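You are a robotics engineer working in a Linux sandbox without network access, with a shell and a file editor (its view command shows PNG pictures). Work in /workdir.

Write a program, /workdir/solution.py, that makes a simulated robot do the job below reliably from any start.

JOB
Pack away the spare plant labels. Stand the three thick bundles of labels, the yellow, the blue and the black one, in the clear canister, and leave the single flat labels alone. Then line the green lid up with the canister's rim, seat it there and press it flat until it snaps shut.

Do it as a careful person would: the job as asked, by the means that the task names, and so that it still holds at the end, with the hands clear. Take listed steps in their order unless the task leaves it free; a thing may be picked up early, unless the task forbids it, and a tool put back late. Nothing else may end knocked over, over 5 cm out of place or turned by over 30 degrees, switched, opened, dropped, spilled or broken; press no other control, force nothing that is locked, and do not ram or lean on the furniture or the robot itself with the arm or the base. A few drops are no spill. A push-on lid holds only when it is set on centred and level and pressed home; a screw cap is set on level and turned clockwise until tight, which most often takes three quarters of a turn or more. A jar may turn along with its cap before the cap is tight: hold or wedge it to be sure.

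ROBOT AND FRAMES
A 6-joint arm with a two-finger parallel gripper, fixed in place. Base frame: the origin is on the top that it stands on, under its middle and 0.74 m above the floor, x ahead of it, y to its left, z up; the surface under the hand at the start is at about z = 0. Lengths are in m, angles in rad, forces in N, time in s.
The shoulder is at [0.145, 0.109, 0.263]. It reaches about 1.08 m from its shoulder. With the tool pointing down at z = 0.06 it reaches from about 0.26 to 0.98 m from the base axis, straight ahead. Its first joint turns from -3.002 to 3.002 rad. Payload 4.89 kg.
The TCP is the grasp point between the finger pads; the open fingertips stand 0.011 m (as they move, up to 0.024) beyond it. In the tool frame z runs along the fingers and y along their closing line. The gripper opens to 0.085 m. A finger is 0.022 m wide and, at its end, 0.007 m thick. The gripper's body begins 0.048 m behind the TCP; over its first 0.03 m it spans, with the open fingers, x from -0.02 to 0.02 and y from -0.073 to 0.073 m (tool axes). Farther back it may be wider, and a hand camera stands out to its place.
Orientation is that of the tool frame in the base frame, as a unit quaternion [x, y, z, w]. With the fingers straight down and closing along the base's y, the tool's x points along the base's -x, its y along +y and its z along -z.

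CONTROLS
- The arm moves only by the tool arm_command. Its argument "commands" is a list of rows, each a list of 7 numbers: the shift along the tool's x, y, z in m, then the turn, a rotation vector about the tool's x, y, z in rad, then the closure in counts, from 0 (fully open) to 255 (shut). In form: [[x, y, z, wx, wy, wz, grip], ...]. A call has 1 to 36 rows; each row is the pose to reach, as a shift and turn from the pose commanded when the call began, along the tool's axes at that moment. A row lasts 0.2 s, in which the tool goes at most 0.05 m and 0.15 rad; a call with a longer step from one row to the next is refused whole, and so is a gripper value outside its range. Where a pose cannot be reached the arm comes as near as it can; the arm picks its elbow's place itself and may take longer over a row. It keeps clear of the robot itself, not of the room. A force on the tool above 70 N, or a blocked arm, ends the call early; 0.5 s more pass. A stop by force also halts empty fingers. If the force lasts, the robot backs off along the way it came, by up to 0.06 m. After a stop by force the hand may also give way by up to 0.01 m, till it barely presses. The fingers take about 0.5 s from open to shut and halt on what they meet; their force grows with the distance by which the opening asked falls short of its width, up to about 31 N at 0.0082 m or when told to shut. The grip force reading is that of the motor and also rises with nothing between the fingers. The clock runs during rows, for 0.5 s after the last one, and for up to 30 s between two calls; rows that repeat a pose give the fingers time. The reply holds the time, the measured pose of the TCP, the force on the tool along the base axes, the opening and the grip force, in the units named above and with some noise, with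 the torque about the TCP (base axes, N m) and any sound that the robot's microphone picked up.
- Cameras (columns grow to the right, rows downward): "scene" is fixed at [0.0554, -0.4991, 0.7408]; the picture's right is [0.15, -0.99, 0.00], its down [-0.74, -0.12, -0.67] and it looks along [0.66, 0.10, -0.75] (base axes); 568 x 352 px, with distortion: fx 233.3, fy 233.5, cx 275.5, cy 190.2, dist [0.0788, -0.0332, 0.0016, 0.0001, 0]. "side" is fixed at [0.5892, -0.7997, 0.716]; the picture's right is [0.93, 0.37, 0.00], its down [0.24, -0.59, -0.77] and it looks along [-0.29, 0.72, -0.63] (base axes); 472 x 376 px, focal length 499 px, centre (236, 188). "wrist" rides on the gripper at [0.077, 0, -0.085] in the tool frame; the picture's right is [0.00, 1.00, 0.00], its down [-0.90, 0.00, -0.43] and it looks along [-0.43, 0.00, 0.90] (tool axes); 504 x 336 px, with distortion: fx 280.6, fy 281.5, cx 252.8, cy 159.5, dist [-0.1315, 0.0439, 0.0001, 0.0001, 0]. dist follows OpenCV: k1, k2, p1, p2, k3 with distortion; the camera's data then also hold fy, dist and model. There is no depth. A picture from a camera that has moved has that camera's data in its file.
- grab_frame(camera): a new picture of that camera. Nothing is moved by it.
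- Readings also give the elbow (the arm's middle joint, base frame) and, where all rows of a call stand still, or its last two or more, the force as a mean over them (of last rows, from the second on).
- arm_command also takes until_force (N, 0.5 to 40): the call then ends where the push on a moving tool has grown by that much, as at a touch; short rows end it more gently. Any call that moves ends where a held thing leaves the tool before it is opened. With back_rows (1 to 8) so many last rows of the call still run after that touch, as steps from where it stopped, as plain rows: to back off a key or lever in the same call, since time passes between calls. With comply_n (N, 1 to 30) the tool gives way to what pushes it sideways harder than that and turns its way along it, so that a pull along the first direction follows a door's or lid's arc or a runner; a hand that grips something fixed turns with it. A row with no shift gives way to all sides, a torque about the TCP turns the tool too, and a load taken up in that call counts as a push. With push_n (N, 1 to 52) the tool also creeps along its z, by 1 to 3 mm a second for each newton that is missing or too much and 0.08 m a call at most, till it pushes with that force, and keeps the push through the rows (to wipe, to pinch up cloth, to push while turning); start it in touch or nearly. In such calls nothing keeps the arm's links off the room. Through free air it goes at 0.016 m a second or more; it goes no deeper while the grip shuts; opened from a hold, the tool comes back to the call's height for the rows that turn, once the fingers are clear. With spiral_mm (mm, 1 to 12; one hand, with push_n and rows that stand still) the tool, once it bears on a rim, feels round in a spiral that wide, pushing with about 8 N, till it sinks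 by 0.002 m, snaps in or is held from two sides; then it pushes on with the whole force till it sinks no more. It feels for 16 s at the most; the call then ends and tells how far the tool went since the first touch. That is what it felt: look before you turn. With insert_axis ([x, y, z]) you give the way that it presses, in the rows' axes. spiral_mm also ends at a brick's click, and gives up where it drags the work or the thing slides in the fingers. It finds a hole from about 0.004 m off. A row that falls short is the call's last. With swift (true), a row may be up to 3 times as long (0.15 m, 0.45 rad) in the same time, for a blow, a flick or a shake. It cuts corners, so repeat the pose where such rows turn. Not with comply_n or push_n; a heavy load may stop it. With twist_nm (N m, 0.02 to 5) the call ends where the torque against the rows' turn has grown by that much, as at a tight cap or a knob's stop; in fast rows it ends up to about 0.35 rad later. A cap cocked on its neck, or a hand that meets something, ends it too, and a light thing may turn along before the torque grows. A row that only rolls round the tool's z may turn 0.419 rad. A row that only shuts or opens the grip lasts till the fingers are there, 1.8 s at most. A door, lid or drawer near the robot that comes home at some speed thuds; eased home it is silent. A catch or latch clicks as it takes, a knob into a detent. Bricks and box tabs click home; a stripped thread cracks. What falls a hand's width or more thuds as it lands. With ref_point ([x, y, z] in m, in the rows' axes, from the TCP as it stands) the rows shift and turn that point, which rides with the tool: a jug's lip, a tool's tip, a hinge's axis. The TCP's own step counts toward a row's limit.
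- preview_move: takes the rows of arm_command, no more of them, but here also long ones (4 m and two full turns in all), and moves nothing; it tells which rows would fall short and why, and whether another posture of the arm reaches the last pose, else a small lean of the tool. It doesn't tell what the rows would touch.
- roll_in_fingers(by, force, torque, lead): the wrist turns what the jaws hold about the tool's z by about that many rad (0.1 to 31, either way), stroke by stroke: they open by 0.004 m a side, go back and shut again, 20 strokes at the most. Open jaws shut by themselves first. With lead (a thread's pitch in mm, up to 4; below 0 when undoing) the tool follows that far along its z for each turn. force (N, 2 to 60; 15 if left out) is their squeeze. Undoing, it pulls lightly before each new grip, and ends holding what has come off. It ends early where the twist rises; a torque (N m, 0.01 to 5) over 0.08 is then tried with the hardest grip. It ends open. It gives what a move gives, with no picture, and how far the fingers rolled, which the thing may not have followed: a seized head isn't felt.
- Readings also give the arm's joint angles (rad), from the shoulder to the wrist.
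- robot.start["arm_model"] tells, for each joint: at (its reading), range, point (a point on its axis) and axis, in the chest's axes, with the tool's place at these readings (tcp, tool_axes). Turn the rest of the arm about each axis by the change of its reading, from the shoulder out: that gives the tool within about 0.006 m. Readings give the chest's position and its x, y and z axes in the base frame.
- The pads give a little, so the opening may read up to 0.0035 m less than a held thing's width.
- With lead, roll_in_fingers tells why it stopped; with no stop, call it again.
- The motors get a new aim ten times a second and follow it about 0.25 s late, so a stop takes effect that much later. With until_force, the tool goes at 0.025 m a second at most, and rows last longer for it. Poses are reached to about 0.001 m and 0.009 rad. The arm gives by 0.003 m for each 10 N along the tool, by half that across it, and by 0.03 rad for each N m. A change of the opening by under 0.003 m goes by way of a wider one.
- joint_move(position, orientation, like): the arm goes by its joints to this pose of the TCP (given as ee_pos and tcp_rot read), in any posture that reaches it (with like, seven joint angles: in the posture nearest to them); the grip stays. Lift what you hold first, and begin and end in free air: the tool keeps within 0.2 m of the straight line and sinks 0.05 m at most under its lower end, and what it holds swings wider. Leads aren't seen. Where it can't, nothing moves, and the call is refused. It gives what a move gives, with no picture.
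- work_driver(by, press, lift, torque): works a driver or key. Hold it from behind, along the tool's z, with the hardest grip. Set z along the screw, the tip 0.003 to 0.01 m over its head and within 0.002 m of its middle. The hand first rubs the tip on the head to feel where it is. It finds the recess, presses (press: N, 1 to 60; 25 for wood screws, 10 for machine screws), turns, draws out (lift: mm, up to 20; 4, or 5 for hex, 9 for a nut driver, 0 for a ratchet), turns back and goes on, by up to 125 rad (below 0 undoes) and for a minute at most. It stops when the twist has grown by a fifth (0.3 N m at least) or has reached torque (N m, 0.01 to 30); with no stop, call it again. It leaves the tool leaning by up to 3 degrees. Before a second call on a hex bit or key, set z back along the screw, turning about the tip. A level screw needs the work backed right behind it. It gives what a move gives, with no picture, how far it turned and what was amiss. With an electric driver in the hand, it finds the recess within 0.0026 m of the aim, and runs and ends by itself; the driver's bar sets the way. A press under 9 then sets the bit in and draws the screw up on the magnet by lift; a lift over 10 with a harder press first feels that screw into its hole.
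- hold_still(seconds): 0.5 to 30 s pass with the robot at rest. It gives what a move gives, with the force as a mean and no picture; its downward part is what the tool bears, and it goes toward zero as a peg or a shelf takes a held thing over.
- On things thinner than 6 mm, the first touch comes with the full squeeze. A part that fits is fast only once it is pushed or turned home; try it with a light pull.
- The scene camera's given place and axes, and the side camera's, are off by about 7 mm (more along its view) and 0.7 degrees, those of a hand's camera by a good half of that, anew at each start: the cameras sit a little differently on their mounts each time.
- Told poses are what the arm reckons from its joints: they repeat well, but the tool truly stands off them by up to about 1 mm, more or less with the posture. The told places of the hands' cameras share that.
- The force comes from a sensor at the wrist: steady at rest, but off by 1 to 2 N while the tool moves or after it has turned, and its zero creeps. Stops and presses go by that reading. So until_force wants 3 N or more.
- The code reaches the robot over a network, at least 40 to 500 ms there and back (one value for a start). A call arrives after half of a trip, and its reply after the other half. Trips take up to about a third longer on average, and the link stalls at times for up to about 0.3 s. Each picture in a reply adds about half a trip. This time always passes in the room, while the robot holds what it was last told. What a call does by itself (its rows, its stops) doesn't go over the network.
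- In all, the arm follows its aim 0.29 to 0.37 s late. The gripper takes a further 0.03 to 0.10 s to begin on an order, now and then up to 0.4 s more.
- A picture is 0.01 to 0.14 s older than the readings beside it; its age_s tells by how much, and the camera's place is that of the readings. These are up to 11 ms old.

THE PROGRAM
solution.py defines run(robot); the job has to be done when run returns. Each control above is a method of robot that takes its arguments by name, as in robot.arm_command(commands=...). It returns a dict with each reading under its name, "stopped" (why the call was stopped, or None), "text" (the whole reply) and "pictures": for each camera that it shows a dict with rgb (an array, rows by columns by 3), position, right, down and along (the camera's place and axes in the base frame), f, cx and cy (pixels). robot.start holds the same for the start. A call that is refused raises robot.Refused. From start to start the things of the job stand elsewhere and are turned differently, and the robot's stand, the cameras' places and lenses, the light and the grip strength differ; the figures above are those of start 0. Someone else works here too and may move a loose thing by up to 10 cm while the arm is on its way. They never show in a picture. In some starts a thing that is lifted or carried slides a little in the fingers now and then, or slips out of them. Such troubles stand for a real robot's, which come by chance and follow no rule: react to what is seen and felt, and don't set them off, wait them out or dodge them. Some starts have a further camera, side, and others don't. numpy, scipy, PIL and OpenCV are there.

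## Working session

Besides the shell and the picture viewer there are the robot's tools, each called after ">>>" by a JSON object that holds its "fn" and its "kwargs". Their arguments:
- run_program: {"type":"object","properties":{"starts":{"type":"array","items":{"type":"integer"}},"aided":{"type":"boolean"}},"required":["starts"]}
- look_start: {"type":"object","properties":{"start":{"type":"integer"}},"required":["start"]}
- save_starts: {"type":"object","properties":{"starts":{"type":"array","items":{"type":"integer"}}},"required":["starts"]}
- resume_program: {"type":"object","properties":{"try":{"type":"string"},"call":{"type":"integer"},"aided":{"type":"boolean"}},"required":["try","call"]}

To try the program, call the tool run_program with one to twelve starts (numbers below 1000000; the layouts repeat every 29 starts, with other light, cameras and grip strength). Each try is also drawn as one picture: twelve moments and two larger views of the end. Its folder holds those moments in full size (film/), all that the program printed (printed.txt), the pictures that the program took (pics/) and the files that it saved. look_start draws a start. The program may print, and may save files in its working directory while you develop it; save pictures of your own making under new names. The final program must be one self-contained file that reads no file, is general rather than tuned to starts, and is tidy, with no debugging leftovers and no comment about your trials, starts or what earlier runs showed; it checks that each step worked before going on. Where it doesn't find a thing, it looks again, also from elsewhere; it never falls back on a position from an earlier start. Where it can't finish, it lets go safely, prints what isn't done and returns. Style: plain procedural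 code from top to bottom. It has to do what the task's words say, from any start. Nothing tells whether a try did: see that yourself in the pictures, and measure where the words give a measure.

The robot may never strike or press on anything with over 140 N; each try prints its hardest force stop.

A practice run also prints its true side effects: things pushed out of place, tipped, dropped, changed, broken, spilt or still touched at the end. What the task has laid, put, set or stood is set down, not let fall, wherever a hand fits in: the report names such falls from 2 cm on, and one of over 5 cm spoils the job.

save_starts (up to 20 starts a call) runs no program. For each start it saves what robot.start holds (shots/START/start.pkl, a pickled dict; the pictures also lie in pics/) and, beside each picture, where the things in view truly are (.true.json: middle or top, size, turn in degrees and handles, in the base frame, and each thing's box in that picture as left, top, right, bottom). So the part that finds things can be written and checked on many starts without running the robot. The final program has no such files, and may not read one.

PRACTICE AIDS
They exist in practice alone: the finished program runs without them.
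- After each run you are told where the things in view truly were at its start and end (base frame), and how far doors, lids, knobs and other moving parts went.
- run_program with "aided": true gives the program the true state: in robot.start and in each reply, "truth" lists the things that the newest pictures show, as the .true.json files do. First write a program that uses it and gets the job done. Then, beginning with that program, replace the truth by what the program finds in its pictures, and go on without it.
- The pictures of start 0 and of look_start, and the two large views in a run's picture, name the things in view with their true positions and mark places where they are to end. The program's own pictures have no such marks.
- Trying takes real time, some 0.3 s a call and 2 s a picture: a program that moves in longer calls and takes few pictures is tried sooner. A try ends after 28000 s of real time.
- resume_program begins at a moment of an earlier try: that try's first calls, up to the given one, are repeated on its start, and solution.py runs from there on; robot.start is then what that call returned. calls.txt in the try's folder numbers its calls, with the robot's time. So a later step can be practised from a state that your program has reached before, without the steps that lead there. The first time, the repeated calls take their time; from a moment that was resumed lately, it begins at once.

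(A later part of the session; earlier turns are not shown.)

```bash
cd /workdir; cat > dev/list.py <<'E'
import pickle,json,glob,numpy as np,cv2
for s in range(40):
    d=pickle.load(open(f'shots/{s}/start.pkl','rb'))
    th={}
    for f in glob.glob(f'shots/{s}/pics/*true.json'):
        for t in json.load(open(f))['things']:
            th[(t['name'],tuple(t.get('centre',[0])))]=t
    print(s,d['ee_pos'],d['tcp_rot'],{k:(v['rgb'].shape[:2],v['f'],np.round(v['position'],2).tolist()) for k,v in d['pictures'].items()})
    for k,t in sorted(th.items()):
        if 'size' not in t: print('     ',t); continue
        print('    ',t['name'][:12],t['centre'],t['size'],t['yaw'],t['tilt'],[x for x in t if x not in('name','centre','size','yaw','tilt','foot_top_z','box')])
E
python3 dev/list.py | cut -c1-260
```

```text
0 [0.5264, -0.1921, 0.4828] [0.0, 1.0, 0.0, 0.0] {'scene': ((352, 568), 233.3, [0.06, -0.5, 0.74]), 'wrist': ((336, 504), 280.6, [0.45, -0.19, 0.57]), 'side': ((376, 472), 498.9, [0.59, -0.8, 0.72])}
     bundle of pl [0.224, -0.248, 0.069] [0.025, 0.031, 0.138] 169.0 0 []
     bundle of pl [0.479, -0.091, 0.069] [0.025, 0.031, 0.138] 156.0 0 []
     bundle of pl [0.588, -0.18, 0.069] [0.025, 0.031, 0.138] -57.0 0 []
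     label canist [0.363, -0.44, 0.092] [0.124, 0.112, 0.184] 174.0 0 []
1 [0.5658, 0.2481, 0.4455] [0.0, 1.0, 0.0, 0.0] {'scene': ((352, 568), 280.2, [0.06, 0.5, 0.58]), 'wrist': ((336, 504), 280.6, [0.49, 0.25, 0.53]), 'side': ((376, 472), 516.5, [0.0, -0.76, 1.17])}
     bundle of pl [0.301, -0.177, 0.069] [0.025, 0.031, 0.138] 88.0 0 []
     bundle of pl [0.385, -0.126, 0.069] [0.025, 0.031, 0.138] -156.0 0 []
     bundle of pl [0.452, 0.051, 0.069] [0.025, 0.031, 0.138] 21.0 0 []
     canister lid [0.45, 0.19, 0.014] [0.133, 0.121, 0.027] 180.0 0 []
     label canist [0.529, -0.262, 0.092] [0.124, 0.112, 0.184] -1.0 0 []
     plant mister [0.8, 0.225, 0.112] [0.099, 0.052, 0.225] -160.0 0 []
      {'name': 'plant mister trigger', 'centre': [0.829, 0.235, 0.18], 'handles': [[0.835, 0.238, 0.175]], 'moves': 'turns', 'axis': [-0.34, 0.94, 0.0], 'pivot': [0.825, 0.234, 0.203], 'now': -0.0, 'shut_open': [0.0, 20.0], 'box': [263, 200, 268, 211]}
2 [0.3949, -0.3448, 0.4014] [0.0, 1.0, -0.001, 0.0] {'scene': ((352, 568), 230.0, [0.4, -0.65, 0.74]), 'wrist': ((336, 504), 280.6, [0.32, -0.34, 0.49]), 'side': ((376, 472), 431.9, [0.43, -0.87, 0.89])}
     bundle of pl [0.15, -0.304, 0.069] [0.025, 0.031, 0.138] -167.0 0 []
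     bundle of pl [0.325, -0.202, 0.069] [0.025, 0.031, 0.138] -175.0 0 []
     bundle of pl [0.745, -0.167, 0.069] [0.025, 0.031, 0.138] 47.0 0 []
     label canist [0.327, -0.54, 0.092] [0.124, 0.112, 0.184] -19.0 0 []
     plant label [0.357, -0.308, 0.001] [0.1, 0.018, 0.002] 133.0 0 []
     plant label [0.378, -0.281, 0.001] [0.1, 0.018, 0.002] 140.0 0 []
     plant label [0.398, -0.255, 0.001] [0.1, 0.018, 0.002] 133.0 0 []
     plant label [0.419, -0.229, 0.001] [0.1, 0.018, 0.002] 138.0 0 []
     wooden dibbe [0.525, -0.408, 0.007] [0.018, 0.018, 0.142] -141.0 87 []
3 [0.628, 0.0584, 0.4498] [0.0, 1.0, 0.0, 0.0] {'scene': ((352, 568), 294.3, [0.4, 0.49, 0.58]), 'wrist': ((336, 504), 280.6, [0.55, 0.06, 0.53]), 'side': ((376, 472), 516.5, [-0.05, -0.77, 1.18])}
     bundle of pl [0.274, -0.338, 0.069] [0.025, 0.031, 0.138] 59.0 0 []
     bundle of pl [0.537, -0.24, 0.069] [0.025, 0.031, 0.138] 16.0 0 []
     bundle of pl [0.644, -0.342, 0.069] [0.025, 0.031, 0.138] -36.0 0 []
     canister lid [0.594, -0.042, 0.014] [0.133, 0.121, 0.027] 135.0 0 []
     label canist [0.408, -0.472, 0.092] [0.124, 0.112, 0.184] -46.0 0 []
4 [0.4838, 0.4051, 0.4242] [0.0, 1.0, 0.0, 0.0] {'scene': ((352, 568), 220.4, [0.23, 0.5, 0.58]), 'wrist': ((336, 504), 280.6, [0.41, 0.4, 0.51]), 'side': ((376, 472), 516.5, [1.09, -0.21, 1.21])}
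     bundle of pl [0.303, -0.222, 0.069] [0.025, 0.031, 0.138] -160.0 0 []
     bundle of pl [0.451, 0.223, 0.069] [0.025, 0.031, 0.138] -172.0 0 []
     bundle of pl [0.61, 0.147, 0.069] [0.025, 0.031, 0.138] -65.0 0 []
     canister lid [0.45, 0.34, 0.014] [0.133, 0.121, 0.027] 180.0 0 []
     label canist [0.506, -0.122, 0.092] [0.124, 0.112, 0.184] 167.0 0 []
      {'name': 'plant mister trigger', 'centre': [0.829, 0.385, 0.18], 'handles': [[0.835, 0.387, 0.175]], 'moves': 'turns', 'axis': [-0.34, 0.94, 0.0], 'pivot': [0.825, 0.384, 0.203], 'now': -0.0, 'shut_open': [0.0, 20.0]}
5 [0.4343, 0.0848, 0.4124] [0.001, 1.0, 0.001, 0.0] {'scene': ((352, 568), 253.9, [0.22, 0.64, 0.74]), 'wrist': ((336, 504), 280.6, [0.36, 0.08, 0.5]), 'side': ((376, 472), 502.9, [-0.09, -0.5, 0.84])}
     bundle of pl [0.246, -0.277, 0.069] [0.025, 0.031, 0.138] -157.0 0 []
     bundle of pl [0.461, -0.301, 0.069] [0.025, 0.031, 0.138] 139.0 0 []
     bundle of pl [0.515, -0.142, 0.069] [0.025, 0.031, 0.138] 33.0 0 []
     canister lid [0.594, -0.042, 0.014] [0.133, 0.121, 0.027] 135.0 0 []
     label canist [0.378, -0.433, 0.092] [0.124, 0.112, 0.184] -133.0 0 []
6 [0.4391, -0.2182, 0.4619] [-0.001, 1.0, -0.001, -0.001] {'scene': ((352, 568), 234.8, [0.4, -0.64, 0.74]), 'wrist': ((336, 504), 280.6, [0.36, -0.22, 0.55]), 'side': ((376, 472), 451.4, [0.67, -0.77, 0.86])}
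     bundle of pl [0.297, -0.255, 0.013] [0.025, 0.031, 0.138] 170.0 90 []
     bundle of pl [0.505, -0.194, 0.069] [0.025, 0.031, 0.138] 22.0 0 []
     bundle of pl [0.664, 0.02, 0.069] [0.025, 0.031, 0.138] 60.0 0 []
     label canist [0.643, -0.403, 0.092] [0.124, 0.112, 0.184] 96.0 0 []
7 [0.4831, 0.0134, 0.4163] [0.0, 1.0, -0.001, 0.001] {'scene': ((352, 568), 272.0, [0.23, 0.65, 0.58]), 'wrist': ((336, 504), 280.6, [0.41, 0.01, 0.5]), 'side': ((376, 472), 516.5, [-0.23, -0.44, 0.77])}
     bundle of pl [0.257, -0.182, 0.069] [0.025, 0.031, 0.138] -34.0 0 []
     bundle of pl [0.312, -0.234, 0.069] [0.025, 0.031, 0.138] 94.0 0 []
     bundle of pl [0.598, 0.162, 0.069] [0.025, 0.031, 0.138] -124.0 0 []
     canister lid [0.45, 0.19, 0.014] [0.133, 0.121, 0.027] 180.0 0 []
     label canist [0.415, -0.216, 0.092] [0.124, 0.112, 0.184] 78.0 0 []
     plant label [0.458, -0.016, 0.001] [0.1, 0.018, 0.002] -177.0 0 []
     plant label [0.462, -0.049, 0.001] [0.1, 0.018, 0.002] 178.0 0 []
     plant label [0.466, -0.082, 0.001] [0.1, 0.018, 0.002] -175.0 0 []
     plant label [0.47, -0.115, 0.001] [0.1, 0.018, 0.002] 178.0 0 []
8 [0.1973, -0.3854, 0.453] [0.0, 1.0, 0.0, 0.0] {'scene': ((352, 568), 270.3, [0.22, -0.65, 0.74]), 'wrist': ((336, 504), 280.6, [0.12, -0.39, 0.54]), 'side': ((376, 472), 516.5, [0.25, -0.93, 1.22])}
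     bundle of pl [0.229, -0.226, 0.069] [0.025, 0.031, 0.138] -98.0 0 []
     bundle of pl [0.39, -0.064, 0.069] [0.025, 0.031, 0.138] -52.0 0 []
     bundle of pl [0.727, -0.137, 0.069] [0.025, 0.031, 0.138] -163.0 0 []
     label canist [0.319, -0.325, 0.092] [0.124, 0.112, 0.184] -18.0 0 []
9 [0.384, -0.4342, 0.4062] [0.0, 1.0, 0.0, 0.0] {'scene': ((352, 568), 260.9, [0.05, -0.5, 0.74]), 'wrist': ((336, 504), 280.6, [0.31, -0.43, 0.49]), 'side': ((376, 472), 516.5, [-0.35, -0.59, 1.21])}
     bundle of pl [0.269, -0.372, 0.069] [0.025, 0.031, 0.138] -138.0 0 []
     bundle of pl [0.465, -0.015, 0.069] [0.025, 0.031, 0.138] -146.0 0 []
     bundle of pl [0.48, -0.387, 0.069] [0.025, 0.031, 0.138] 40.0 0 []
     garden marke [0.487, -0.567, 0.009] [0.017, 0.017, 0.125] 131.0 90 []
     label canist [0.244, -0.499, 0.092] [0.124, 0.112, 0.184] 24.0 0 []
     marker cap [0.528, -0.532, 0.01] [0.02, 0.018, 0.04] 131.0 90 []
     plant label [0.392, -0.272, 0.001] [0.1, 0.018, 0.002] 133.0 0 []
     plant label [0.413, -0.246, 0.001] [0.1, 0.018, 0.002] 140.0 0 []
     wooden dibbe [0.56, -0.373, 0.007] [0.018, 0.018, 0.142] -141.0 87 []
10 [0.2916, -0.4422, 0.4193] [0.0, 1.0, 0.0, 0.0] {'scene': ((352, 568), 261.5, [0.4, 0.49, 0.74]), 'wrist': ((336, 504), 280.6, [0.22, -0.44, 0.5]), 'side': ((376, 472), 498.4, [-0.03, -0.9, 0.72])}
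     bundle of pl [0.192, -0.493, 0.069] [0.025, 0.031, 0.138] -131.0 0 []
     bundle of pl [0.369, -0.126, 0.069] [0.025, 0.031, 0.138] -21.0 0 []
     bundle of pl [0.542, -0.27, 0.069] [0.025, 0.031, 0.138] 124.0 0 []
     label canist [0.261, -0.578, 0.092] [0.124, 0.112, 0.184] -167.0 0 []
     plant label [0.357, -0.308, 0.001] [0.1, 0.018, 0.002] 133.0 0 []
11 [0.5946, -0.0061, 0.4383] [-0.001, 1.0, 0.0, -0.001] {'scene': ((352, 568), 310.5, [0.22, 0.49, 0.58]), 'wrist': ((336, 504), 280.6, [0.52, -0.01, 0.52]), 'side': ((376, 472), 449.5, [-0.11, -0.63, 0.79])}
     bundle of pl [0.347, -0.374, 0.069] [0.025, 0.031, 0.138] 133.0 0 []
     bundle of pl [0.557, -0.226, 0.069] [0.025, 0.031, 0.138] -93.0 0 []
     bundle of pl [0.745, -0.127, 0.069] [0.025, 0.031, 0.138] 1.0 0 []
     canister lid [0.594, -0.042, 0.014] [0.133, 0.121, 0.027] 135.0 0 []
     label canist [0.367, -0.491, 0.092] [0.124, 0.112, 0.184] 44.0 0 []
12 [0.5722, 0.0535, 0.5016] [0.0, 1.0, 0.0, 0.0] {'scene': ((352, 568), 245.5, [0.22, 0.49, 0.58]), 'wrist': ((336, 504), 280.6, [0.5, 0.05, 0.59]), 'side': ((376, 472), 516.5, [1.05, -0.38, 1.2])}
     bundle of pl [0.3, -0.176, 0.069] [0.025, 0.031, 0.138] 154.0 0 []
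     bundle of pl [0.348, -0.093, 0.069] [0.025, 0.031, 0.138] -41.0 0 []
     bundle of pl [0.613, -0.141, 0.069] [0.025, 0.031, 0.138] 144.0 0 []
     label canist [0.609, -0.252, 0.092] [0.124, 0.112, 0.184] -154.0 0 []
      {'name': 'plant mister trigger', 'centre': [0.829, 0.235, 0.18], 'handles': [[0.835, 0.238, 0.175]], 'moves': 'turns', 'axis': [-0.34, 0.94, 0.0], 'pivot': [0.825, 0.234, 0.203], 'now': -0.0, 'shut_open': [0.0, 20.0], 'box': [-38, 317, -29, 333]}
13 [0.4697, -0.0269, 0.4402] [0.0, 1.0, 0.0, 0.0] {'scene': ((352, 568), 265.5, [0.4, 0.49, 0.74]), 'wrist': ((336, 504), 280.6, [0.39, -0.03, 0.52]), 'side': ((376, 472), 466.6, [-0.2, -0.48, 0.84])}
     bundle of pl [0.154, -0.273, 0.069] [0.025, 0.031, 0.138] 29.0 0 []
     bundle of pl [0.405, -0.136, 0.069] [0.025, 0.031, 0.138] 64.0 0 []
     bundle of pl [0.55, -0.344, 0.069] [0.025, 0.031, 0.138] 91.0 0 []
     canister lid [0.523, -0.113, 0.014] [0.133, 0.121, 0.027] 135.0 0 []
     label canist [0.279, -0.41, 0.092] [0.124, 0.112, 0.184] 39.0 0 []
14 [0.4514, -0.1982, 0.4394] [0.0, 1.0, -0.001, -0.001] {'scene': ((352, 568), 285.2, [0.22, 0.64, 0.74]), 'wrist': ((336, 504), 280.6, [0.37, -0.2, 0.52]), 'side': ((376, 472), 503.6, [-0.23, -0.58, 0.89])}
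     bundle of pl [0.197, -0.501, 0.069] [0.025, 0.031, 0.138] 167.0 0 []
     bundle of pl [0.291, -0.236, 0.069] [0.025, 0.031, 0.138] 175.0 0 []
     bundle of pl [0.683, -0.294, 0.069] [0.025, 0.031, 0.138] 90.0 0 []
     canister lid [0.523, -0.113, 0.014] [0.133, 0.121, 0.027] 135.0 0 []
     label canist [0.369, -0.547, 0.092] [0.124, 0.112, 0.184] -126.0 0 []
     plant label [0.383, -0.264, 0.001] [0.1, 0.018, 0.002] 138.0 0 []
15 [0.4985, -0.0068, 0.4884] [0.0, 1.0, 0.0, 0.001] {'scene': ((352, 568), 232.3, [0.22, -0.64, 0.74]), 'wrist': ((336, 504), 280.6, [0.42, -0.01, 0.57]), 'side': ((376, 472), 416.3, [0.12, -0.74, 0.76])}
     bundle of pl [0.31, -0.267, 0.069] [0.025, 0.031, 0.138] -28.0 0 []
     bundle of pl [0.455, -0.091, 0.069] [0.025, 0.031, 0.138] 151.0 0 []
     bundle of pl [0.571, -0.221, 0.069] [0.025, 0.031, 0.138] -10.0 0 []
     label canist [0.45, -0.435, 0.092] [0.124, 0.112, 0.184] 26.0 0 []
16 [0.3122, -0.5116, 0.4245] [0.0, 1.0, -0.002, 0.0] {'scene': ((352, 568), 304.6, [0.4, 0.49, 0.58]), 'wrist': ((336, 504), 280.6, [0.24, -0.51, 0.51]), 'side': ((376, 472), 399.0, [0.74, 0.31, 0.79])}
     bundle of pl [0.33, -0.386, 0.069] [0.025, 0.031, 0.138] 156.0 0 []
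     bundle of pl [0.332, -0.18, 0.069] [0.025, 0.031, 0.138] -65.0 0 []
     bundle of pl [0.646, -0.484, 0.069] [0.025, 0.031, 0.138] -41.0 0 []
     label canist [0.306, -0.528, 0.092] [0.124, 0.112, 0.184] -148.0 0 []
17 [0.5459, -0.2096, 0.4052] [-0.001, 1.0, -0.001, 0.0] {'scene': ((352, 568), 250.8, [0.05, -0.5, 0.74]), 'wrist': ((336, 504), 280.6, [0.47, -0.21, 0.49]), 'side': ((376, 472), 516.5, [0.01, -0.68, 0.84])}
     bundle of pl [0.286, -0.251, 0.069] [0.025, 0.031, 0.138] 59.0 0 []
     bundle of pl [0.334, -0.069, 0.069] [0.025, 0.031, 0.138] 126.0 0 []
     bundle of pl [0.684, -0.256, 0.069] [0.025, 0.031, 0.138] -134.0 0 []
     canister lid [0.594, -0.042, 0.014] [0.133, 0.121, 0.027] 135.0 0 []
     label canist [0.42, -0.431, 0.092] [0.124, 0.112, 0.184] -157.0 0 []
     plant label [0.392, -0.272, 0.001] [0.1, 0.018, 0.002] 133.0 0 []
     plant label [0.413, -0.246, 0.001] [0.1, 0.018, 0.002] 140.0 0 []
     plant label [0.433, -0.22, 0.001] [0.1, 0.018, 0.002] 133.0 0 []
     plant label [0.454, -0.194, 0.001] [0.1, 0.018, 0.002] 138.0 0 []
      {'name': 'plant mister trigger', 'centre': [0.894, -0.278, 0.18], 'handles': [[0.9, -0.281, 0.175]], 'moves': 'turns', 'axis': [0.42, 0.91, 0.0], 'pivot': [0.89, -0.276, 0.203], 'now': -0.0, 'shut_open': [0.0, 20.0], 'box': [486, 146, 498, 156]}
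     wooden dibbe [0.56, -0.373, 0.007] [0.018, 0.018, 0.142] -141.0 87 []
18 [0.3363, -0.4487, 0.4827] [0.0, 1.0, 0.001, 0.0] {'scene': ((352, 568), 260.4, [0.4, 0.49, 0.58]), 'wrist': ((336, 504), 280.6, [0.26, -0.45, 0.57]), 'side': ((376, 472), 516.5, [0.27, -1.03, 1.2])}
     bundle of pl [0.211, -0.337, 0.069] [0.025, 0.031, 0.138] -12.0 0 []
     bundle of pl [0.451, -0.154, 0.069] [0.025, 0.031, 0.138] 38.0 0 []
     bundle of pl [0.77, -0.295, 0.069] [0.025, 0.031, 0.138] -8.0 0 []
     label canist [0.416, -0.436, 0.092] [0.124, 0.112, 0.184] -5.0 0 []
19 [0.4342, -0.0947, 0.465] [0.0, 1.0, 0.0, 0.0] {'scene': ((352, 568), 234.9, [0.4, 0.49, 0.58]), 'wrist': ((336, 504), 280.6, [0.36, -0.09, 0.55]), 'side': ((376, 472), 402.3, [0.14, -0.89, 0.78])}
     bundle of pl [0.211, -0.274, 0.069] [0.025, 0.031, 0.138] -7.0 0 []
     bundle of pl [0.412, -0.141, 0.069] [0.025, 0.031, 0.138] 122.0 0 []
     bundle of pl [0.496, -0.274, 0.069] [0.025, 0.031, 0.138] 133.0 0 []
     label canist [0.272, -0.542, 0.092] [0.124, 0.112, 0.184] 75.0 0 []
20 [0.4831, -0.1741, 0.5009] [0.0, 1.0, -0.001, 0.0] {'scene': ((352, 568), 250.7, [0.05, -0.64, 0.74]), 'wrist': ((336, 504), 280.6, [0.41, -0.17, 0.59]), 'side': ((376, 472), 424.3, [0.57, -0.82, 0.88])}
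     bundle of pl [0.285, -0.23, 0.069] [0.025, 0.031, 0.138] -8.0 0 []
     bundle of pl [0.31, -0.18, 0.069] [0.025, 0.031, 0.138] -6.0 0 []
     bundle of pl [0.718, -0.162, 0.069] [0.025, 0.031, 0.138] -65.0 0 []
     label canist [0.324, -0.542, 0.092] [0.124, 0.112, 0.184] -58.0 0 []
21 [0.2384, -0.4968, 0.4815] [0.0, 1.0, 0.001, 0.001] {'scene': ((352, 568), 226.0, [0.4, -0.5, 0.74]), 'wrist': ((336, 504), 280.6, [0.16, -0.5, 0.57]), 'side': ((376, 472), 490.9, [0.34, -0.82, 0.85])}
     bundle of pl [0.204, -0.235, 0.069] [0.025, 0.031, 0.138] -120.0 0 []
     bundle of pl [0.38, -0.086, 0.069] [0.025, 0.031, 0.138] 141.0 0 []
     bundle of pl [0.674, -0.158, 0.069] [0.025, 0.031, 0.138] 70.0 0 []
     label canist [0.318, -0.393, 0.092] [0.124, 0.112, 0.184] -155.0 0 []
22 [0.6203, -0.1427, 0.4402] [0.0, 1.0, 0.0, 0.0] {'scene': ((352, 568), 244.6, [0.4, 0.49, 0.58]), 'wrist': ((336, 504), 280.6, [0.54, -0.14, 0.53]), 'side': ((376, 472), 451.1, [0.06, -0.75, 0.78])}
     bundle of pl [0.202, -0.237, 0.069] [0.025, 0.031, 0.138] 168.0 0 []
     bundle of pl [0.376, -0.085, 0.069] [0.025, 0.031, 0.138] 19.0 0 []
     bundle of pl [0.716, -0.081, 0.069] [0.025, 0.031, 0.138] 104.0 0 []
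     canister lid [0.594, -0.042, 0.014] [0.133, 0.121, 0.027] 135.0 0 []
     label canist [0.387, -0.471, 0.092] [0.124, 0.112, 0.184] 38.0 0 []
     plant mister [0.866, -0.265, 0.112] [0.099, 0.052, 0.225] 155.0 0 []
      {'name': 'plant mister trigger', 'centre': [0.894, -0.278, 0.18], 'handles': [[0.9, -0.281, 0.175]], 'moves': 'turns', 'axis': [0.42, 0.91, 0.0], 'pivot': [0.89, -0.276, 0.203], 'now': -0.0, 'shut_open': [0.0, 20.0], 'box': [115, 202, 123, 212]}
23 [0.5451, -0.0101, 0.4599] [0.0, 1.0, 0.0, 0.0] {'scene': ((352, 568), 254.4, [0.22, -0.64, 0.58]), 'wrist': ((336, 504), 280.6, [0.47, -0.01, 0.55]), 'side': ((376, 472), 516.5, [1.07, -0.23, 1.05])}
     bundle of pl [0.311, 0.41, 0.069] [0.025, 0.031, 0.138] 27.0 0 []
     bundle of pl [0.354, 0.051, 0.069] [0.025, 0.031, 0.138] 8.0 0 []
     bundle of pl [0.556, 0.074, 0.069] [0.025, 0.031, 0.138] 170.0 0 []
     label canist [0.588, 0.191, 0.092] [0.124, 0.112, 0.184] -58.0 0 []
24 [0.507, -0.0886, 0.4182] [0.0, 1.0, 0.0, 0.0] {'scene': ((352, 568), 298.5, [0.22, 0.64, 0.74]), 'wrist': ((336, 504), 280.6, [0.43, -0.09, 0.5]), 'side': ((376, 472), 478.5, [0.76, -0.44, 0.89])}
     bundle of pl [0.214, -0.415, 0.069] [0.025, 0.031, 0.138] 34.0 0 []
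     bundle of pl [0.332, -0.057, 0.069] [0.025, 0.031, 0.138] 157.0 0 []
     bundle of pl [0.438, -0.107, 0.069] [0.025, 0.031, 0.138] -49.0 0 []
     canister lid [0.594, -0.042, 0.014] [0.133, 0.121, 0.027] 135.0 0 []
     label canist [0.299, -0.305, 0.092] [0.124, 0.112, 0.184] -151.0 0 []
     plant label [0.433, -0.22, 0.001] [0.1, 0.018, 0.002] 133.0 0 []
     plant label [0.454, -0.194, 0.001] [0.1, 0.018, 0.002] 138.0 0 []
25 [0.0793, -0.5239, 0.4404] [0.0, 1.0, 0.0, 0.0] {'scene': ((352, 568), 250.9, [0.05, -0.65, 0.74]), 'wrist': ((336, 504), 280.6, [0.0, -0.52, 0.53]), 'side': ((376, 472), 468.3, [0.47, -0.89, 0.83])}
     bundle of pl [0.243, -0.335, 0.069] [0.025, 0.031, 0.138] 47.0 0 []
     bundle of pl [0.408, -0.385, 0.069] [0.025, 0.031, 0.138] -164.0 0 []
     bundle of pl [0.44, -0.045, 0.069] [0.025, 0.031, 0.138] -113.0 0 []
     label canist [0.363, -0.545, 0.092] [0.124, 0.112, 0.184] -129.0 0 []
     seed packet [0.094, -0.431, 0.001] [0.088, 0.14, 0.002] -49.0 0 []
     soil block [0.043, -0.684, 0.026] [0.045, 0.045, 0.043] 131.0 0 []
     soil block [0.079, -0.653, 0.026] [0.045, 0.045, 0.043] 131.0 0 []
26 [0.5395, -0.1127, 0.4098] [0.001, 1.0, 0.001, 0.0] {'scene': ((352, 568), 279.0, [0.4, 0.64, 0.74]), 'wrist': ((336, 504), 280.6, [0.46, -0.11, 0.49]), 'side': ((376, 472), 516.5, [0.06, -0.94, 1.17])}
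     bundle of pl [0.359, -0.322, 0.069] [0.025, 0.031, 0.138] 54.0 0 []
     bundle of pl [0.409, -0.119, 0.069] [0.025, 0.031, 0.138] -179.0 0 []
     bundle of pl [0.653, -0.159, 0.069] [0.025, 0.031, 0.138] -45.0 0 []
     canister lid [0.594, -0.042, 0.014] [0.133, 0.121, 0.027] 135.0 0 []
     label canist [0.289, -0.469, 0.092] [0.124, 0.112, 0.184] 99.0 0 []
     plant label [0.413, -0.246, 0.001] [0.1, 0.018, 0.002] 140.0 0 []
     plant label [0.433, -0.22, 0.001] [0.1, 0.018, 0.002] 133.0 0 []
     plant label [0.454, -0.194, 0.001] [0.1, 0.018, 0.002] 138.0 0 []
27 [0.5628, -0.0196, 0.4124] [0.0, 1.0, 0.0, 0.0] {'scene': ((352, 568), 304.7, [0.4, 0.64, 0.58]), 'wrist': ((336, 504), 280.6, [0.49, -0.02, 0.5]), 'side': ((376, 472), 425.9, [0.06, -0.86, 0.7])}
     bundle of pl [0.218, -0.471, 0.069] [0.025, 0.031, 0.138] 54.0 0 []
     bundle of pl [0.526, -0.25, 0.069] [0.025, 0.031, 0.138] -46.0 0 []
     bundle of pl [0.626, -0.305, 0.069] [0.025, 0.031, 0.138] 46.0 0 []
     canister lid [0.559, -0.078, 0.014] [0.133, 0.121, 0.027] 135.0 0 []
     label canist [0.363, -0.514, 0.092] [0.124, 0.112, 0.184] 98.0 0 []
28 [0.443, -0.0593, 0.4311] [0.0, 1.0, 0.0, -0.001] {'scene': ((352, 568), 240.2, [0.22, -0.64, 0.74]), 'wrist': ((336, 504), 280.6, [0.37, -0.06, 0.52]), 'side': ((376, 472), 434.6, [0.32, -0.83, 0.93])}
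     bundle of pl [0.274, -0.293, 0.069] [0.025, 0.031, 0.138] 111.0 0 []
     bundle of pl [0.359, -0.028, 0.069] [0.025, 0.031, 0.138] 16.0 0 []
     bundle of pl [0.705, -0.272, 0.069] [0.025, 0.031, 0.138] 14.0 0 []
     canister lid [0.594, -0.042, 0.014] [0.133, 0.121, 0.027] 135.0 0 []
     label canist [0.267, -0.475, 0.092] [0.124, 0.112, 0.184] 19.0 0 []
29 [0.5181, -0.2988, 0.4812] [0.0, 1.0, 0.0, 0.0] {'scene': ((352, 568), 250.3, [0.4, 0.64, 0.59]), 'wrist': ((336, 504), 280.6, [0.44, -0.3, 0.57]), 'side': ((376, 472), 483.4, [0.19, -0.75, 0.81])}
     bundle of pl [0.224, -0.248, 0.069] [0.025, 0.031, 0.138] 169.0 0 []
     bundle of pl [0.479, -0.091, 0.069] [0.025, 0.031, 0.138] 156.0 0 []
     bundle of pl [0.588, -0.18, 0.069] [0.025, 0.031, 0.138] -57.0 0 []
     label canist [0.363, -0.44, 0.092] [0.124, 0.112, 0.184] 174.0 0 []
30 [0.4529, 0.2219, 0.4251] [0.0, 1.0, 0.0, 0.001] {'scene': ((352, 568), 251.5, [0.23, 0.65, 0.58]), 'wrist': ((336, 504), 280.6, [0.38, 0.22, 0.51]), 'side': ((376, 472), 492.9, [0.13, -0.59, 0.86])}
     bundle of pl [0.301, -0.177, 0.069] [0.025, 0.031, 0.138] 88.0 0 []
     bundle of pl [0.385, -0.126, 0.069] [0.025, 0.031, 0.138] -156.0 0 []
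     bundle of pl [0.452, 0.051, 0.069] [0.025, 0.031, 0.138] 21.0 0 []
     canister lid [0.45, 0.19, 0.014] [0.133, 0.121, 0.027] 180.0 0 []
     label canist [0.529, -0.262, 0.092] [0.124, 0.112, 0.184] -1.0 0 []
      {'name': 'plant mister trigger', 'centre': [0.829, 0.235, 0.18], 'handles': [[0.835, 0.238, 0.175]], 'moves': 'turns', 'axis': [-0.34, 0.94, 0.0], 'pivot': [0.825, 0.234, 0.203], 'now': -0.0, 'shut_open': [0.0, 20.0], 'box': [291, 171, 297, 182]}
31 [0.2717, -0.4498, 0.4649] [0.0, 1.0, 0.0, 0.0] {'scene': ((352, 568), 216.7, [0.4, -0.5, 0.74]), 'wrist': ((336, 504), 280.6, [0.2, -0.45, 0.55]), 'side': ((376, 472), 433.7, [0.58, -0.96, 0.72])}
     bundle of pl [0.15, -0.304, 0.069] [0.025, 0.031, 0.138] -167.0 0 []
     bundle of pl [0.325, -0.202, 0.069] [0.025, 0.031, 0.138] -175.0 0 []
     bundle of pl [0.745, -0.167, 0.069] [0.025, 0.031, 0.138] 47.0 0 []
     label canist [0.327, -0.54, 0.092] [0.124, 0.112, 0.184] -19.0 0 []
32 [0.164, -0.4327, 0.4854] [0.001, 1.0, 0.0, 0.0] {'scene': ((352, 568), 241.0, [0.05, -0.65, 0.74]), 'wrist': ((336, 504), 280.6, [0.09, -0.43, 0.57]), 'side': ((376, 472), 516.5, [0.01, -0.79, 1.23])}
     bundle of pl [0.274, -0.338, 0.069] [0.025, 0.031, 0.138] 59.0 0 []
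     bundle of pl [0.537, -0.24, 0.069] [0.025, 0.031, 0.138] 16.0 0 []
     bundle of pl [0.644, -0.342, 0.069] [0.025, 0.031, 0.138] -36.0 0 []
     label canist [0.408, -0.472, 0.092] [0.124, 0.112, 0.184] -46.0 0 []
33 [0.4722, -0.0105, 0.4448] [0.0, 1.0, -0.001, 0.001] {'scene': ((352, 568), 229.0, [0.4, 0.64, 0.58]), 'wrist': ((336, 504), 280.6, [0.39, -0.01, 0.53]), 'side': ((376, 472), 516.5, [1.11, -0.39, 1.1])}
     bundle of pl [0.303, -0.222, 0.069] [0.025, 0.031, 0.138] -160.0 0 []
     bundle of pl [0.451, 0.223, 0.069] [0.025, 0.031, 0.138] -172.0 0 []
     bundle of pl [0.61, 0.147, 0.069] [0.025, 0.031, 0.138] -65.0 0 []
     label canist [0.506, -0.122, 0.092] [0.124, 0.112, 0.184] 167.0 0 []
     plant label [0.47, 0.035, 0.001] [0.1, 0.018, 0.002] 178.0 0 []
34 [0.0839, -0.4495, 0.4609] [0.0, 1.0, -0.001, 0.0] {'scene': ((352, 568), 237.1, [0.39, -0.65, 0.74]), 'wrist': ((336, 504), 280.6, [0.01, -0.45, 0.55]), 'side': ((376, 472), 432.8, [0.63, -0.78, 0.83])}
     bundle of pl [0.246, -0.277, 0.069] [0.025, 0.031, 0.138] -157.0 0 []
     bundle of pl [0.461, -0.301, 0.069] [0.025, 0.031, 0.138] 139.0 0 []
     bundle of pl [0.515, -0.142, 0.069] [0.025, 0.031, 0.138] 33.0 0 []
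     label canist [0.378, -0.433, 0.092] [0.124, 0.112, 0.184] -133.0 0 []
      {'name': 'soil blocker plunger', 'centre': [-0.166, -0.364, 0.107], 'handles': [[-0.166, -0.364, 0.257]], 'moves': 'slides', 'axis': [0.0, 0.0, -1.0], 'now': -0.0, 'shut_open': [0.0, 0.053], 'box': [249, 139, 295, 182]}
35 [0.6431, -0.0111, 0.4104] [0.0, 1.0, 0.0, 0.0] {'scene': ((352, 568), 284.5, [0.4, -0.64, 0.74]), 'wrist': ((336, 504), 280.6, [0.57, -0.01, 0.5]), 'side': ((376, 472), 403.5, [0.68, -0.66, 0.95])}
     bundle of pl [0.297, -0.255, 0.013] [0.025, 0.031, 0.138] 170.0 90 []
     bundle of pl [0.505, -0.194, 0.069] [0.025, 0.031, 0.138] 22.0 0 []
     bundle of pl [0.664, 0.02, 0.069] [0.025, 0.031, 0.138] 60.0 0 []
     label canist [0.643, -0.403, 0.092] [0.124, 0.112, 0.184] 96.0 0 []
     plant mister [0.8, 0.225, 0.112] [0.099, 0.052, 0.225] -160.0 0 []
      {'name': 'plant mister trigger', 'centre': [0.829, 0.235, 0.18], 'handles': [[0.835, 0.238, 0.175]], 'moves': 'turns', 'axis': [-0.34, 0.94, 0.0], 'pivot': [0.825, 0.234, 0.203], 'now': -0.0, 'shut_open': [0.0, 20.0], 'box': [293, 118, 298, 127]}
      {'name': 'sponge', 'centre': [0.785, 0.06, 0.016], 'corners': [[0.749, 0.019, 0.003], [0.836, 0.043, 0.003], [0.821, 0.101, 0.003], [0.734, 0.077, 0.029]], 'top_z': 0.032, 'box': [287, 172, 316, 197]}
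     wooden dibbe [0.66, -0.067, 0.007] [0.018, 0.018, 0.142] -96.0 87 []
36 [0.5631, 0.11, 0.5001] [0.0, 1.0, 0.0, 0.0] {'scene': ((352, 568), 229.6, [0.23, 0.65, 0.74]), 'wrist': ((336, 504), 280.6, [0.49, 0.11, 0.59]), 'side': ((376, 472), 516.5, [0.56, -0.79, 1.16])}
     bundle of pl [0.257, -0.182, 0.069] [0.025, 0.031, 0.138] -34.0 0 []
     bundle of pl [0.312, -0.234, 0.069] [0.025, 0.031, 0.138] 94.0 0 []
     bundle of pl [0.598, 0.162, 0.069] [0.025, 0.031, 0.138] -124.0 0 []
     label canist [0.415, -0.216, 0.092] [0.124, 0.112, 0.184] 78.0 0 []
      {'name': 'plant mister trigger', 'centre': [0.829, 0.235, 0.18], 'handles': [[0.835, 0.238, 0.175]], 'moves': 'turns', 'axis': [-0.34, 0.94, 0.0], 'pivot': [0.825, 0.234, 0.203], 'now': -0.0, 'shut_open': [0.0, 20.0], 'box': [316, 201, 320, 209]}
37 [0.1926, -0.427, 0.4392] [0.0, 1.0, 0.0, 0.0] {'scene': ((352, 568), 252.3, [0.22, -0.64, 0.58]), 'wrist': ((336, 504), 280.6, [0.12, -0.43, 0.52]), 'side': ((376, 472), 397.1, [0.99, 0.27, 0.71])}
     bundle of pl [0.229, -0.226, 0.069] [0.025, 0.031, 0.138] -98.0 0 []
     bundle of pl [0.39, -0.064, 0.069] [0.025, 0.031, 0.138] -52.0 0 []
     bundle of pl [0.727, -0.137, 0.069] [0.025, 0.031, 0.138] -163.0 0 []
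     label canist [0.319, -0.325, 0.092] [0.124, 0.112, 0.184] -18.0 0 []
     seed packet [0.129, -0.395, 0.001] [0.088, 0.14, 0.002] -49.0 0 []
38 [0.5329, -0.3237, 0.4031] [0.0, 1.0, 0.0, 0.0] {'scene': ((352, 568), 251.3, [0.4, 0.49, 0.58]), 'wrist': ((336, 504), 280.6, [0.46, -0.32, 0.49]), 'side': ((376, 472), 516.5, [-0.01, -0.84, 1.25])}
     bundle of pl [0.269, -0.372, 0.069] [0.025, 0.031, 0.138] -138.0 0 []
     bundle of pl [0.465, -0.015, 0.069] [0.025, 0.031, 0.138] -146.0 0 []
     bundle of pl [0.48, -0.387, 0.069] [0.025, 0.031, 0.138] 40.0 0 []
     label canist [0.244, -0.499, 0.092] [0.124, 0.112, 0.184] 24.0 0 []
     marker cap [0.528, -0.532, 0.01] [0.02, 0.018, 0.04] 131.0 90 []
     plant label [0.392, -0.272, 0.001] [0.1, 0.018, 0.002] 133.0 0 []
     plant label [0.413, -0.246, 0.001] [0.1, 0.018, 0.002] 140.0 0 []
     plant label [0.433, -0.22, 0.001] [0.1, 0.018, 0.002] 133.0 0 []
     plant label [0.454, -0.194, 0.001] [0.1, 0.018, 0.002] 138.0 0 []
      {'name': 'plant mister trigger', 'centre': [0.894, -0.278, 0.18], 'handles': [[0.9, -0.281, 0.175]], 'moves': 'turns', 'axis': [0.42, 0.91, 0.0], 'pivot': [0.89, -0.276, 0.203], 'now': -0.0, 'shut_open': [0.0, 20.0], 'box': [220, 143, 224, 153]}
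      {'name': 'sponge', 'centre': [0.739, -0.371, 0.016], 'corners': [[0.685, -0.375, 0.003], [0.763, -0.42, 0.003], [0.793, -0.368, 0.003], [0.715, -0.323, 0.029]], 'top_z': 0.032, 'box': [258, 169, 282, 188]}
     wooden dibbe [0.56, -0.373, 0.007] [0.018, 0.018, 0.142] -141.0 87 []
39 [0.4752, -0.1273, 0.4021] [0.0, 1.0, 0.0, 0.0] {'scene': ((352, 568), 232.4, [0.22, 0.49, 0.74]), 'wrist': ((336, 504), 280.6, [0.4, -0.13, 0.49]), 'side': ((376, 472), 435.6, [-0.11, -0.77, 0.82])}
     bundle of pl [0.192, -0.493, 0.069] [0.025, 0.031, 0.138] -131.0 0 []
     bundle of pl [0.369, -0.126, 0.069] [0.025, 0.031, 0.138] -21.0 0 []
     bundle of pl [0.542, -0.27, 0.069] [0.025, 0.031, 0.138] 124.0 0 []
     canister lid [0.559, -0.078, 0.014] [0.133, 0.121, 0.027] 135.0 0 []
     label canist [0.261, -0.578, 0.092] [0.124, 0.112, 0.184] -167.0 0 []
     plant label [0.378, -0.281, 0.001] [0.1, 0.018, 0.002] 140.0 0 []
     plant label [0.398, -0.255, 0.001] [0.1, 0.018, 0.002] 133.0 0 []
     plant label [0.419, -0.229, 0.001] [0.1, 0.018, 0.002] 138.0 0 []
```

```bash
cd /workdir; cat > dev/mont.py <<'E'
import pickle,numpy as np,cv2,sys
def mont(starts,name):
    rows=[]
    for s in starts:
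        d=pickle.load(open(f'shots/{s}/start.pkl','rb'))
        ims=[]
        for k in ('scene','wrist','side'):
            im=d['pictures'][k]['rgb'][...,::-1].copy()
            im=cv2.copyMakeBorder(im,0,376-im.shape[0],0,0,cv2.BORDER_CONSTANT)
            cv2.putText(im,str(s),(5,20),0,0.7,(0,255,255),2)
            ims.append(im)
        rows.append(np.hstack(ims))
    cv2.imwrite(name,np.vstack(rows))
for i in range(0,30,4): mont(range(i,i+4),f'out/m{i}.png')
E
python3 dev/mont.py
```

```text
(no output)
```

View /workdir/out/m0.png

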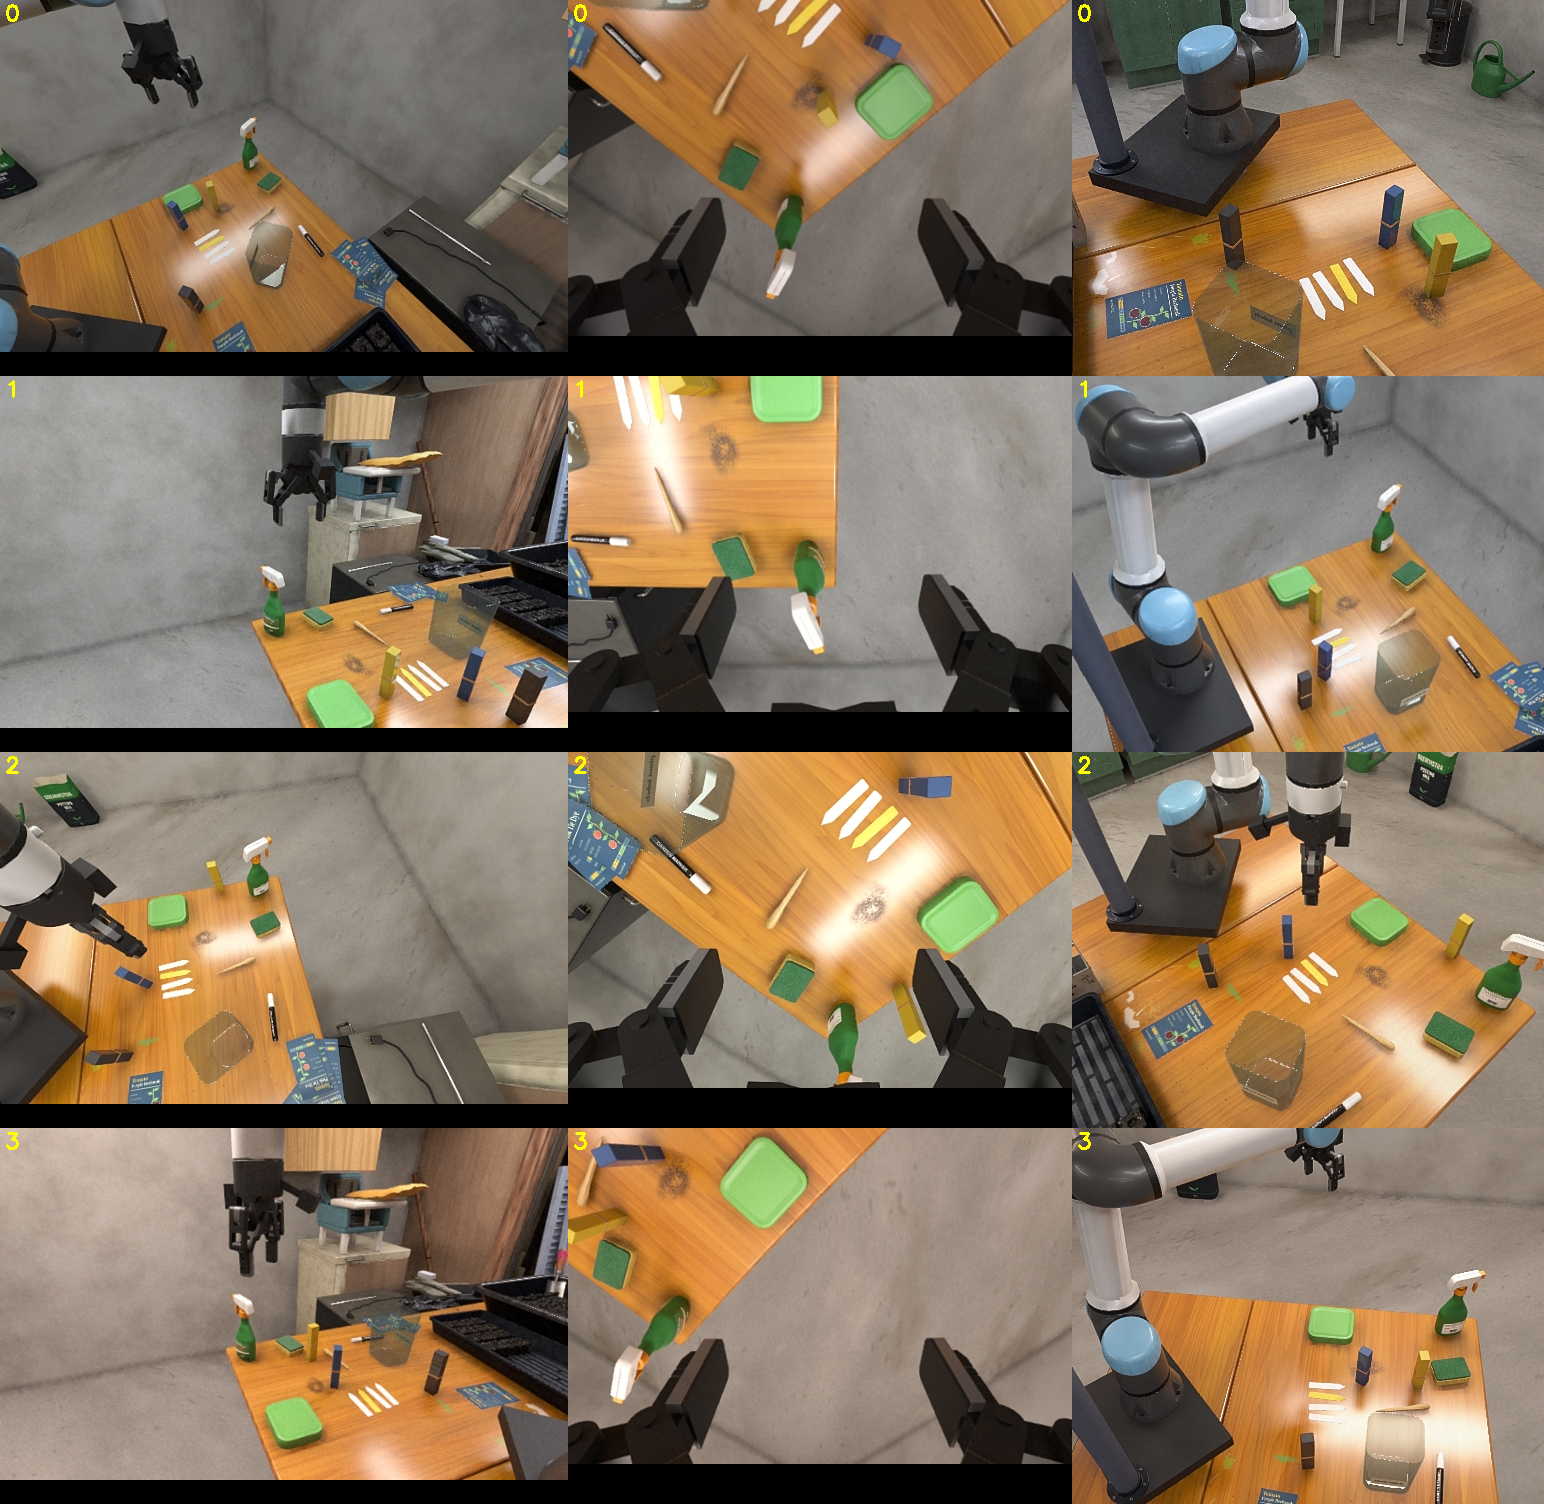

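View /workdir/out/m4.png

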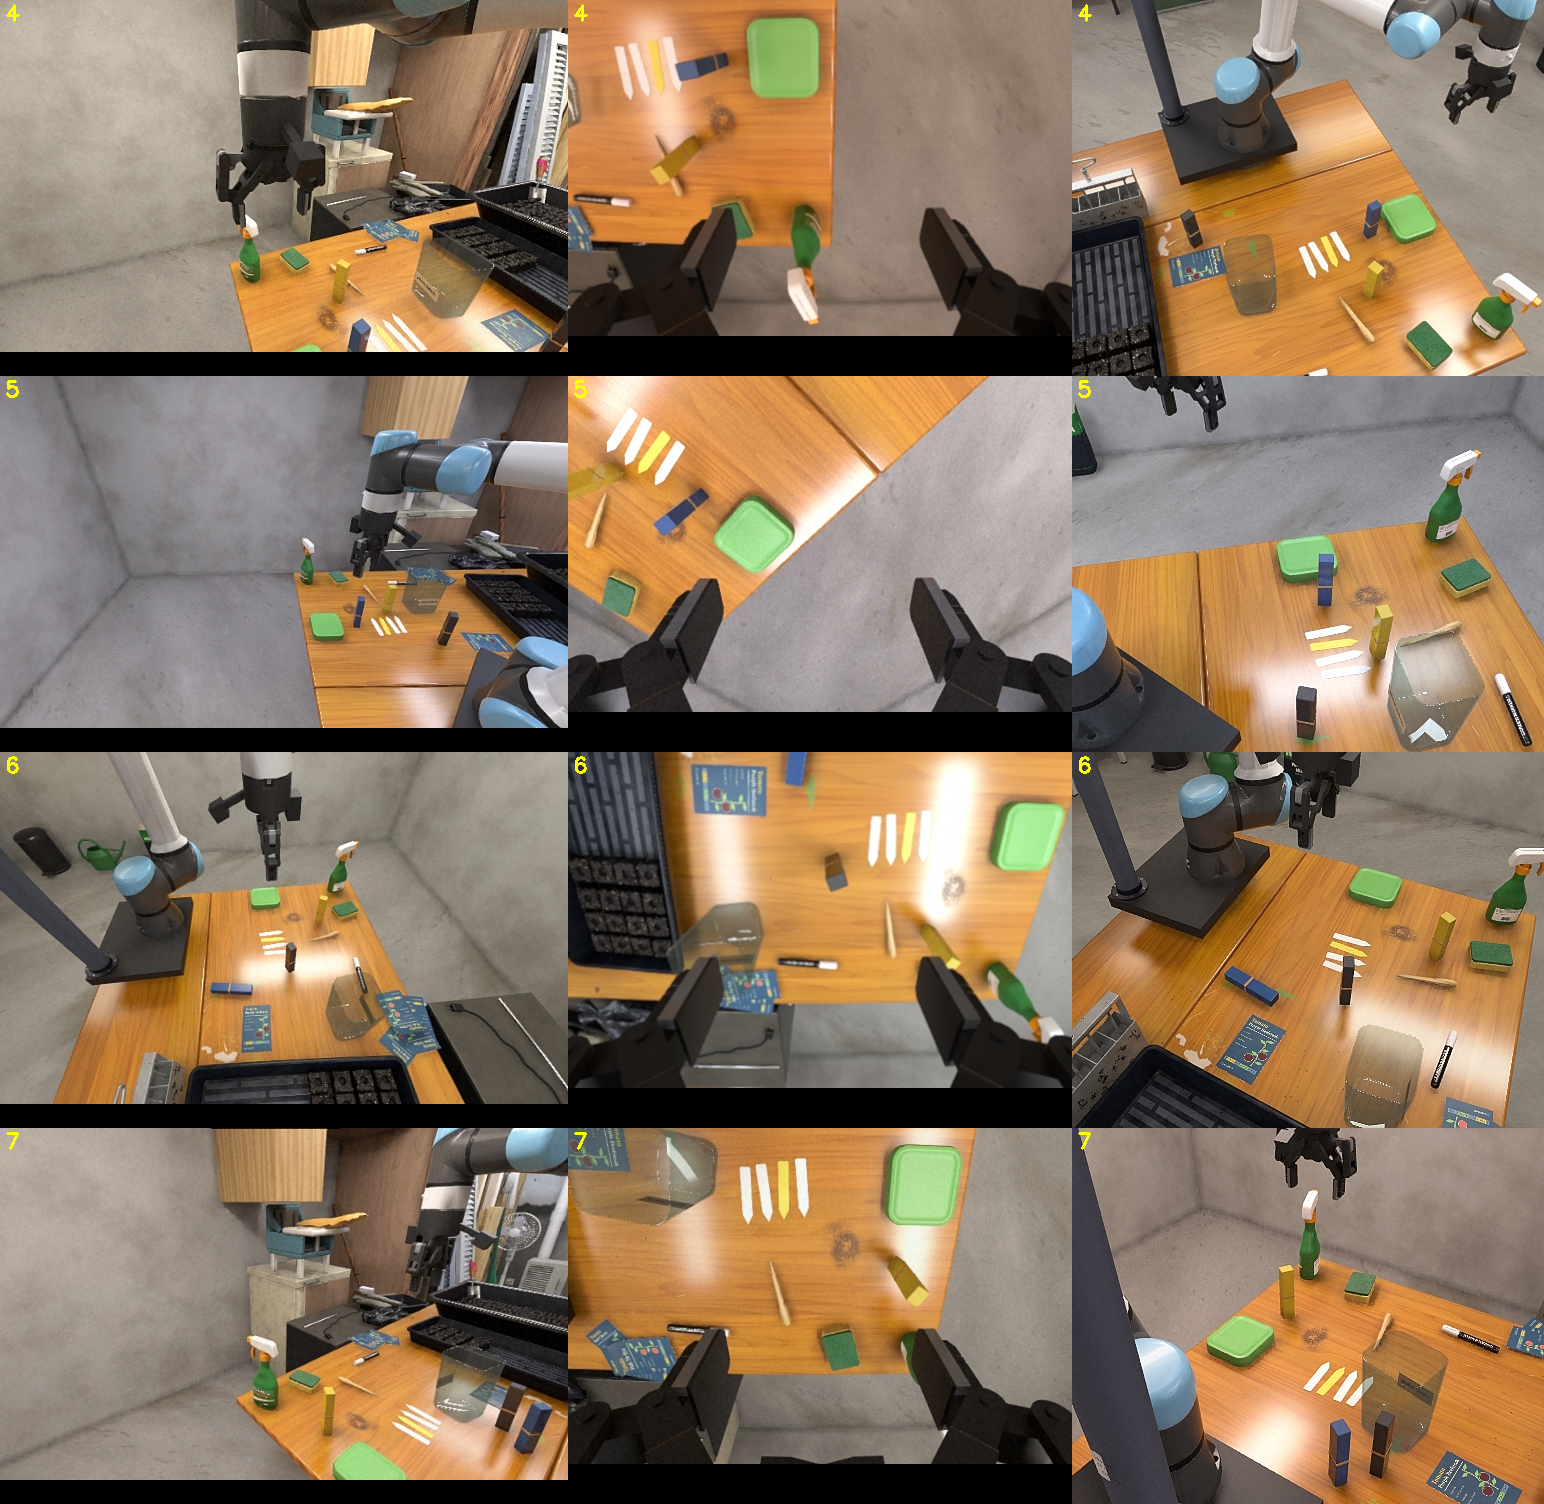

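```bash
cd /workdir; cat > dev/mont2.py <<'E'
import pickle,numpy as np,cv2,sys
ims=[]
for s in range(8,29):
    d=pickle.load(open(f'shots/{s}/start.pkl','rb'))
    im=d['pictures']['side']['rgb'][...,::-1].copy()
    cv2.putText(im,str(s),(5,20),0,0.7,(0,255,255),2)
    ims.append(im)
while len(ims)%4: ims.append(ims[0]*0)
rows=[np.hstack(ims[i:i+4]) for i in range(0,len(ims),4)]
cv2.imwrite('out/sa.png',np.vstack(rows[:3]));cv2.imwrite('out/sb.png',np.vstack(rows[3:]))
E
python3 dev/mont2.py
```

```text
(no output)
```

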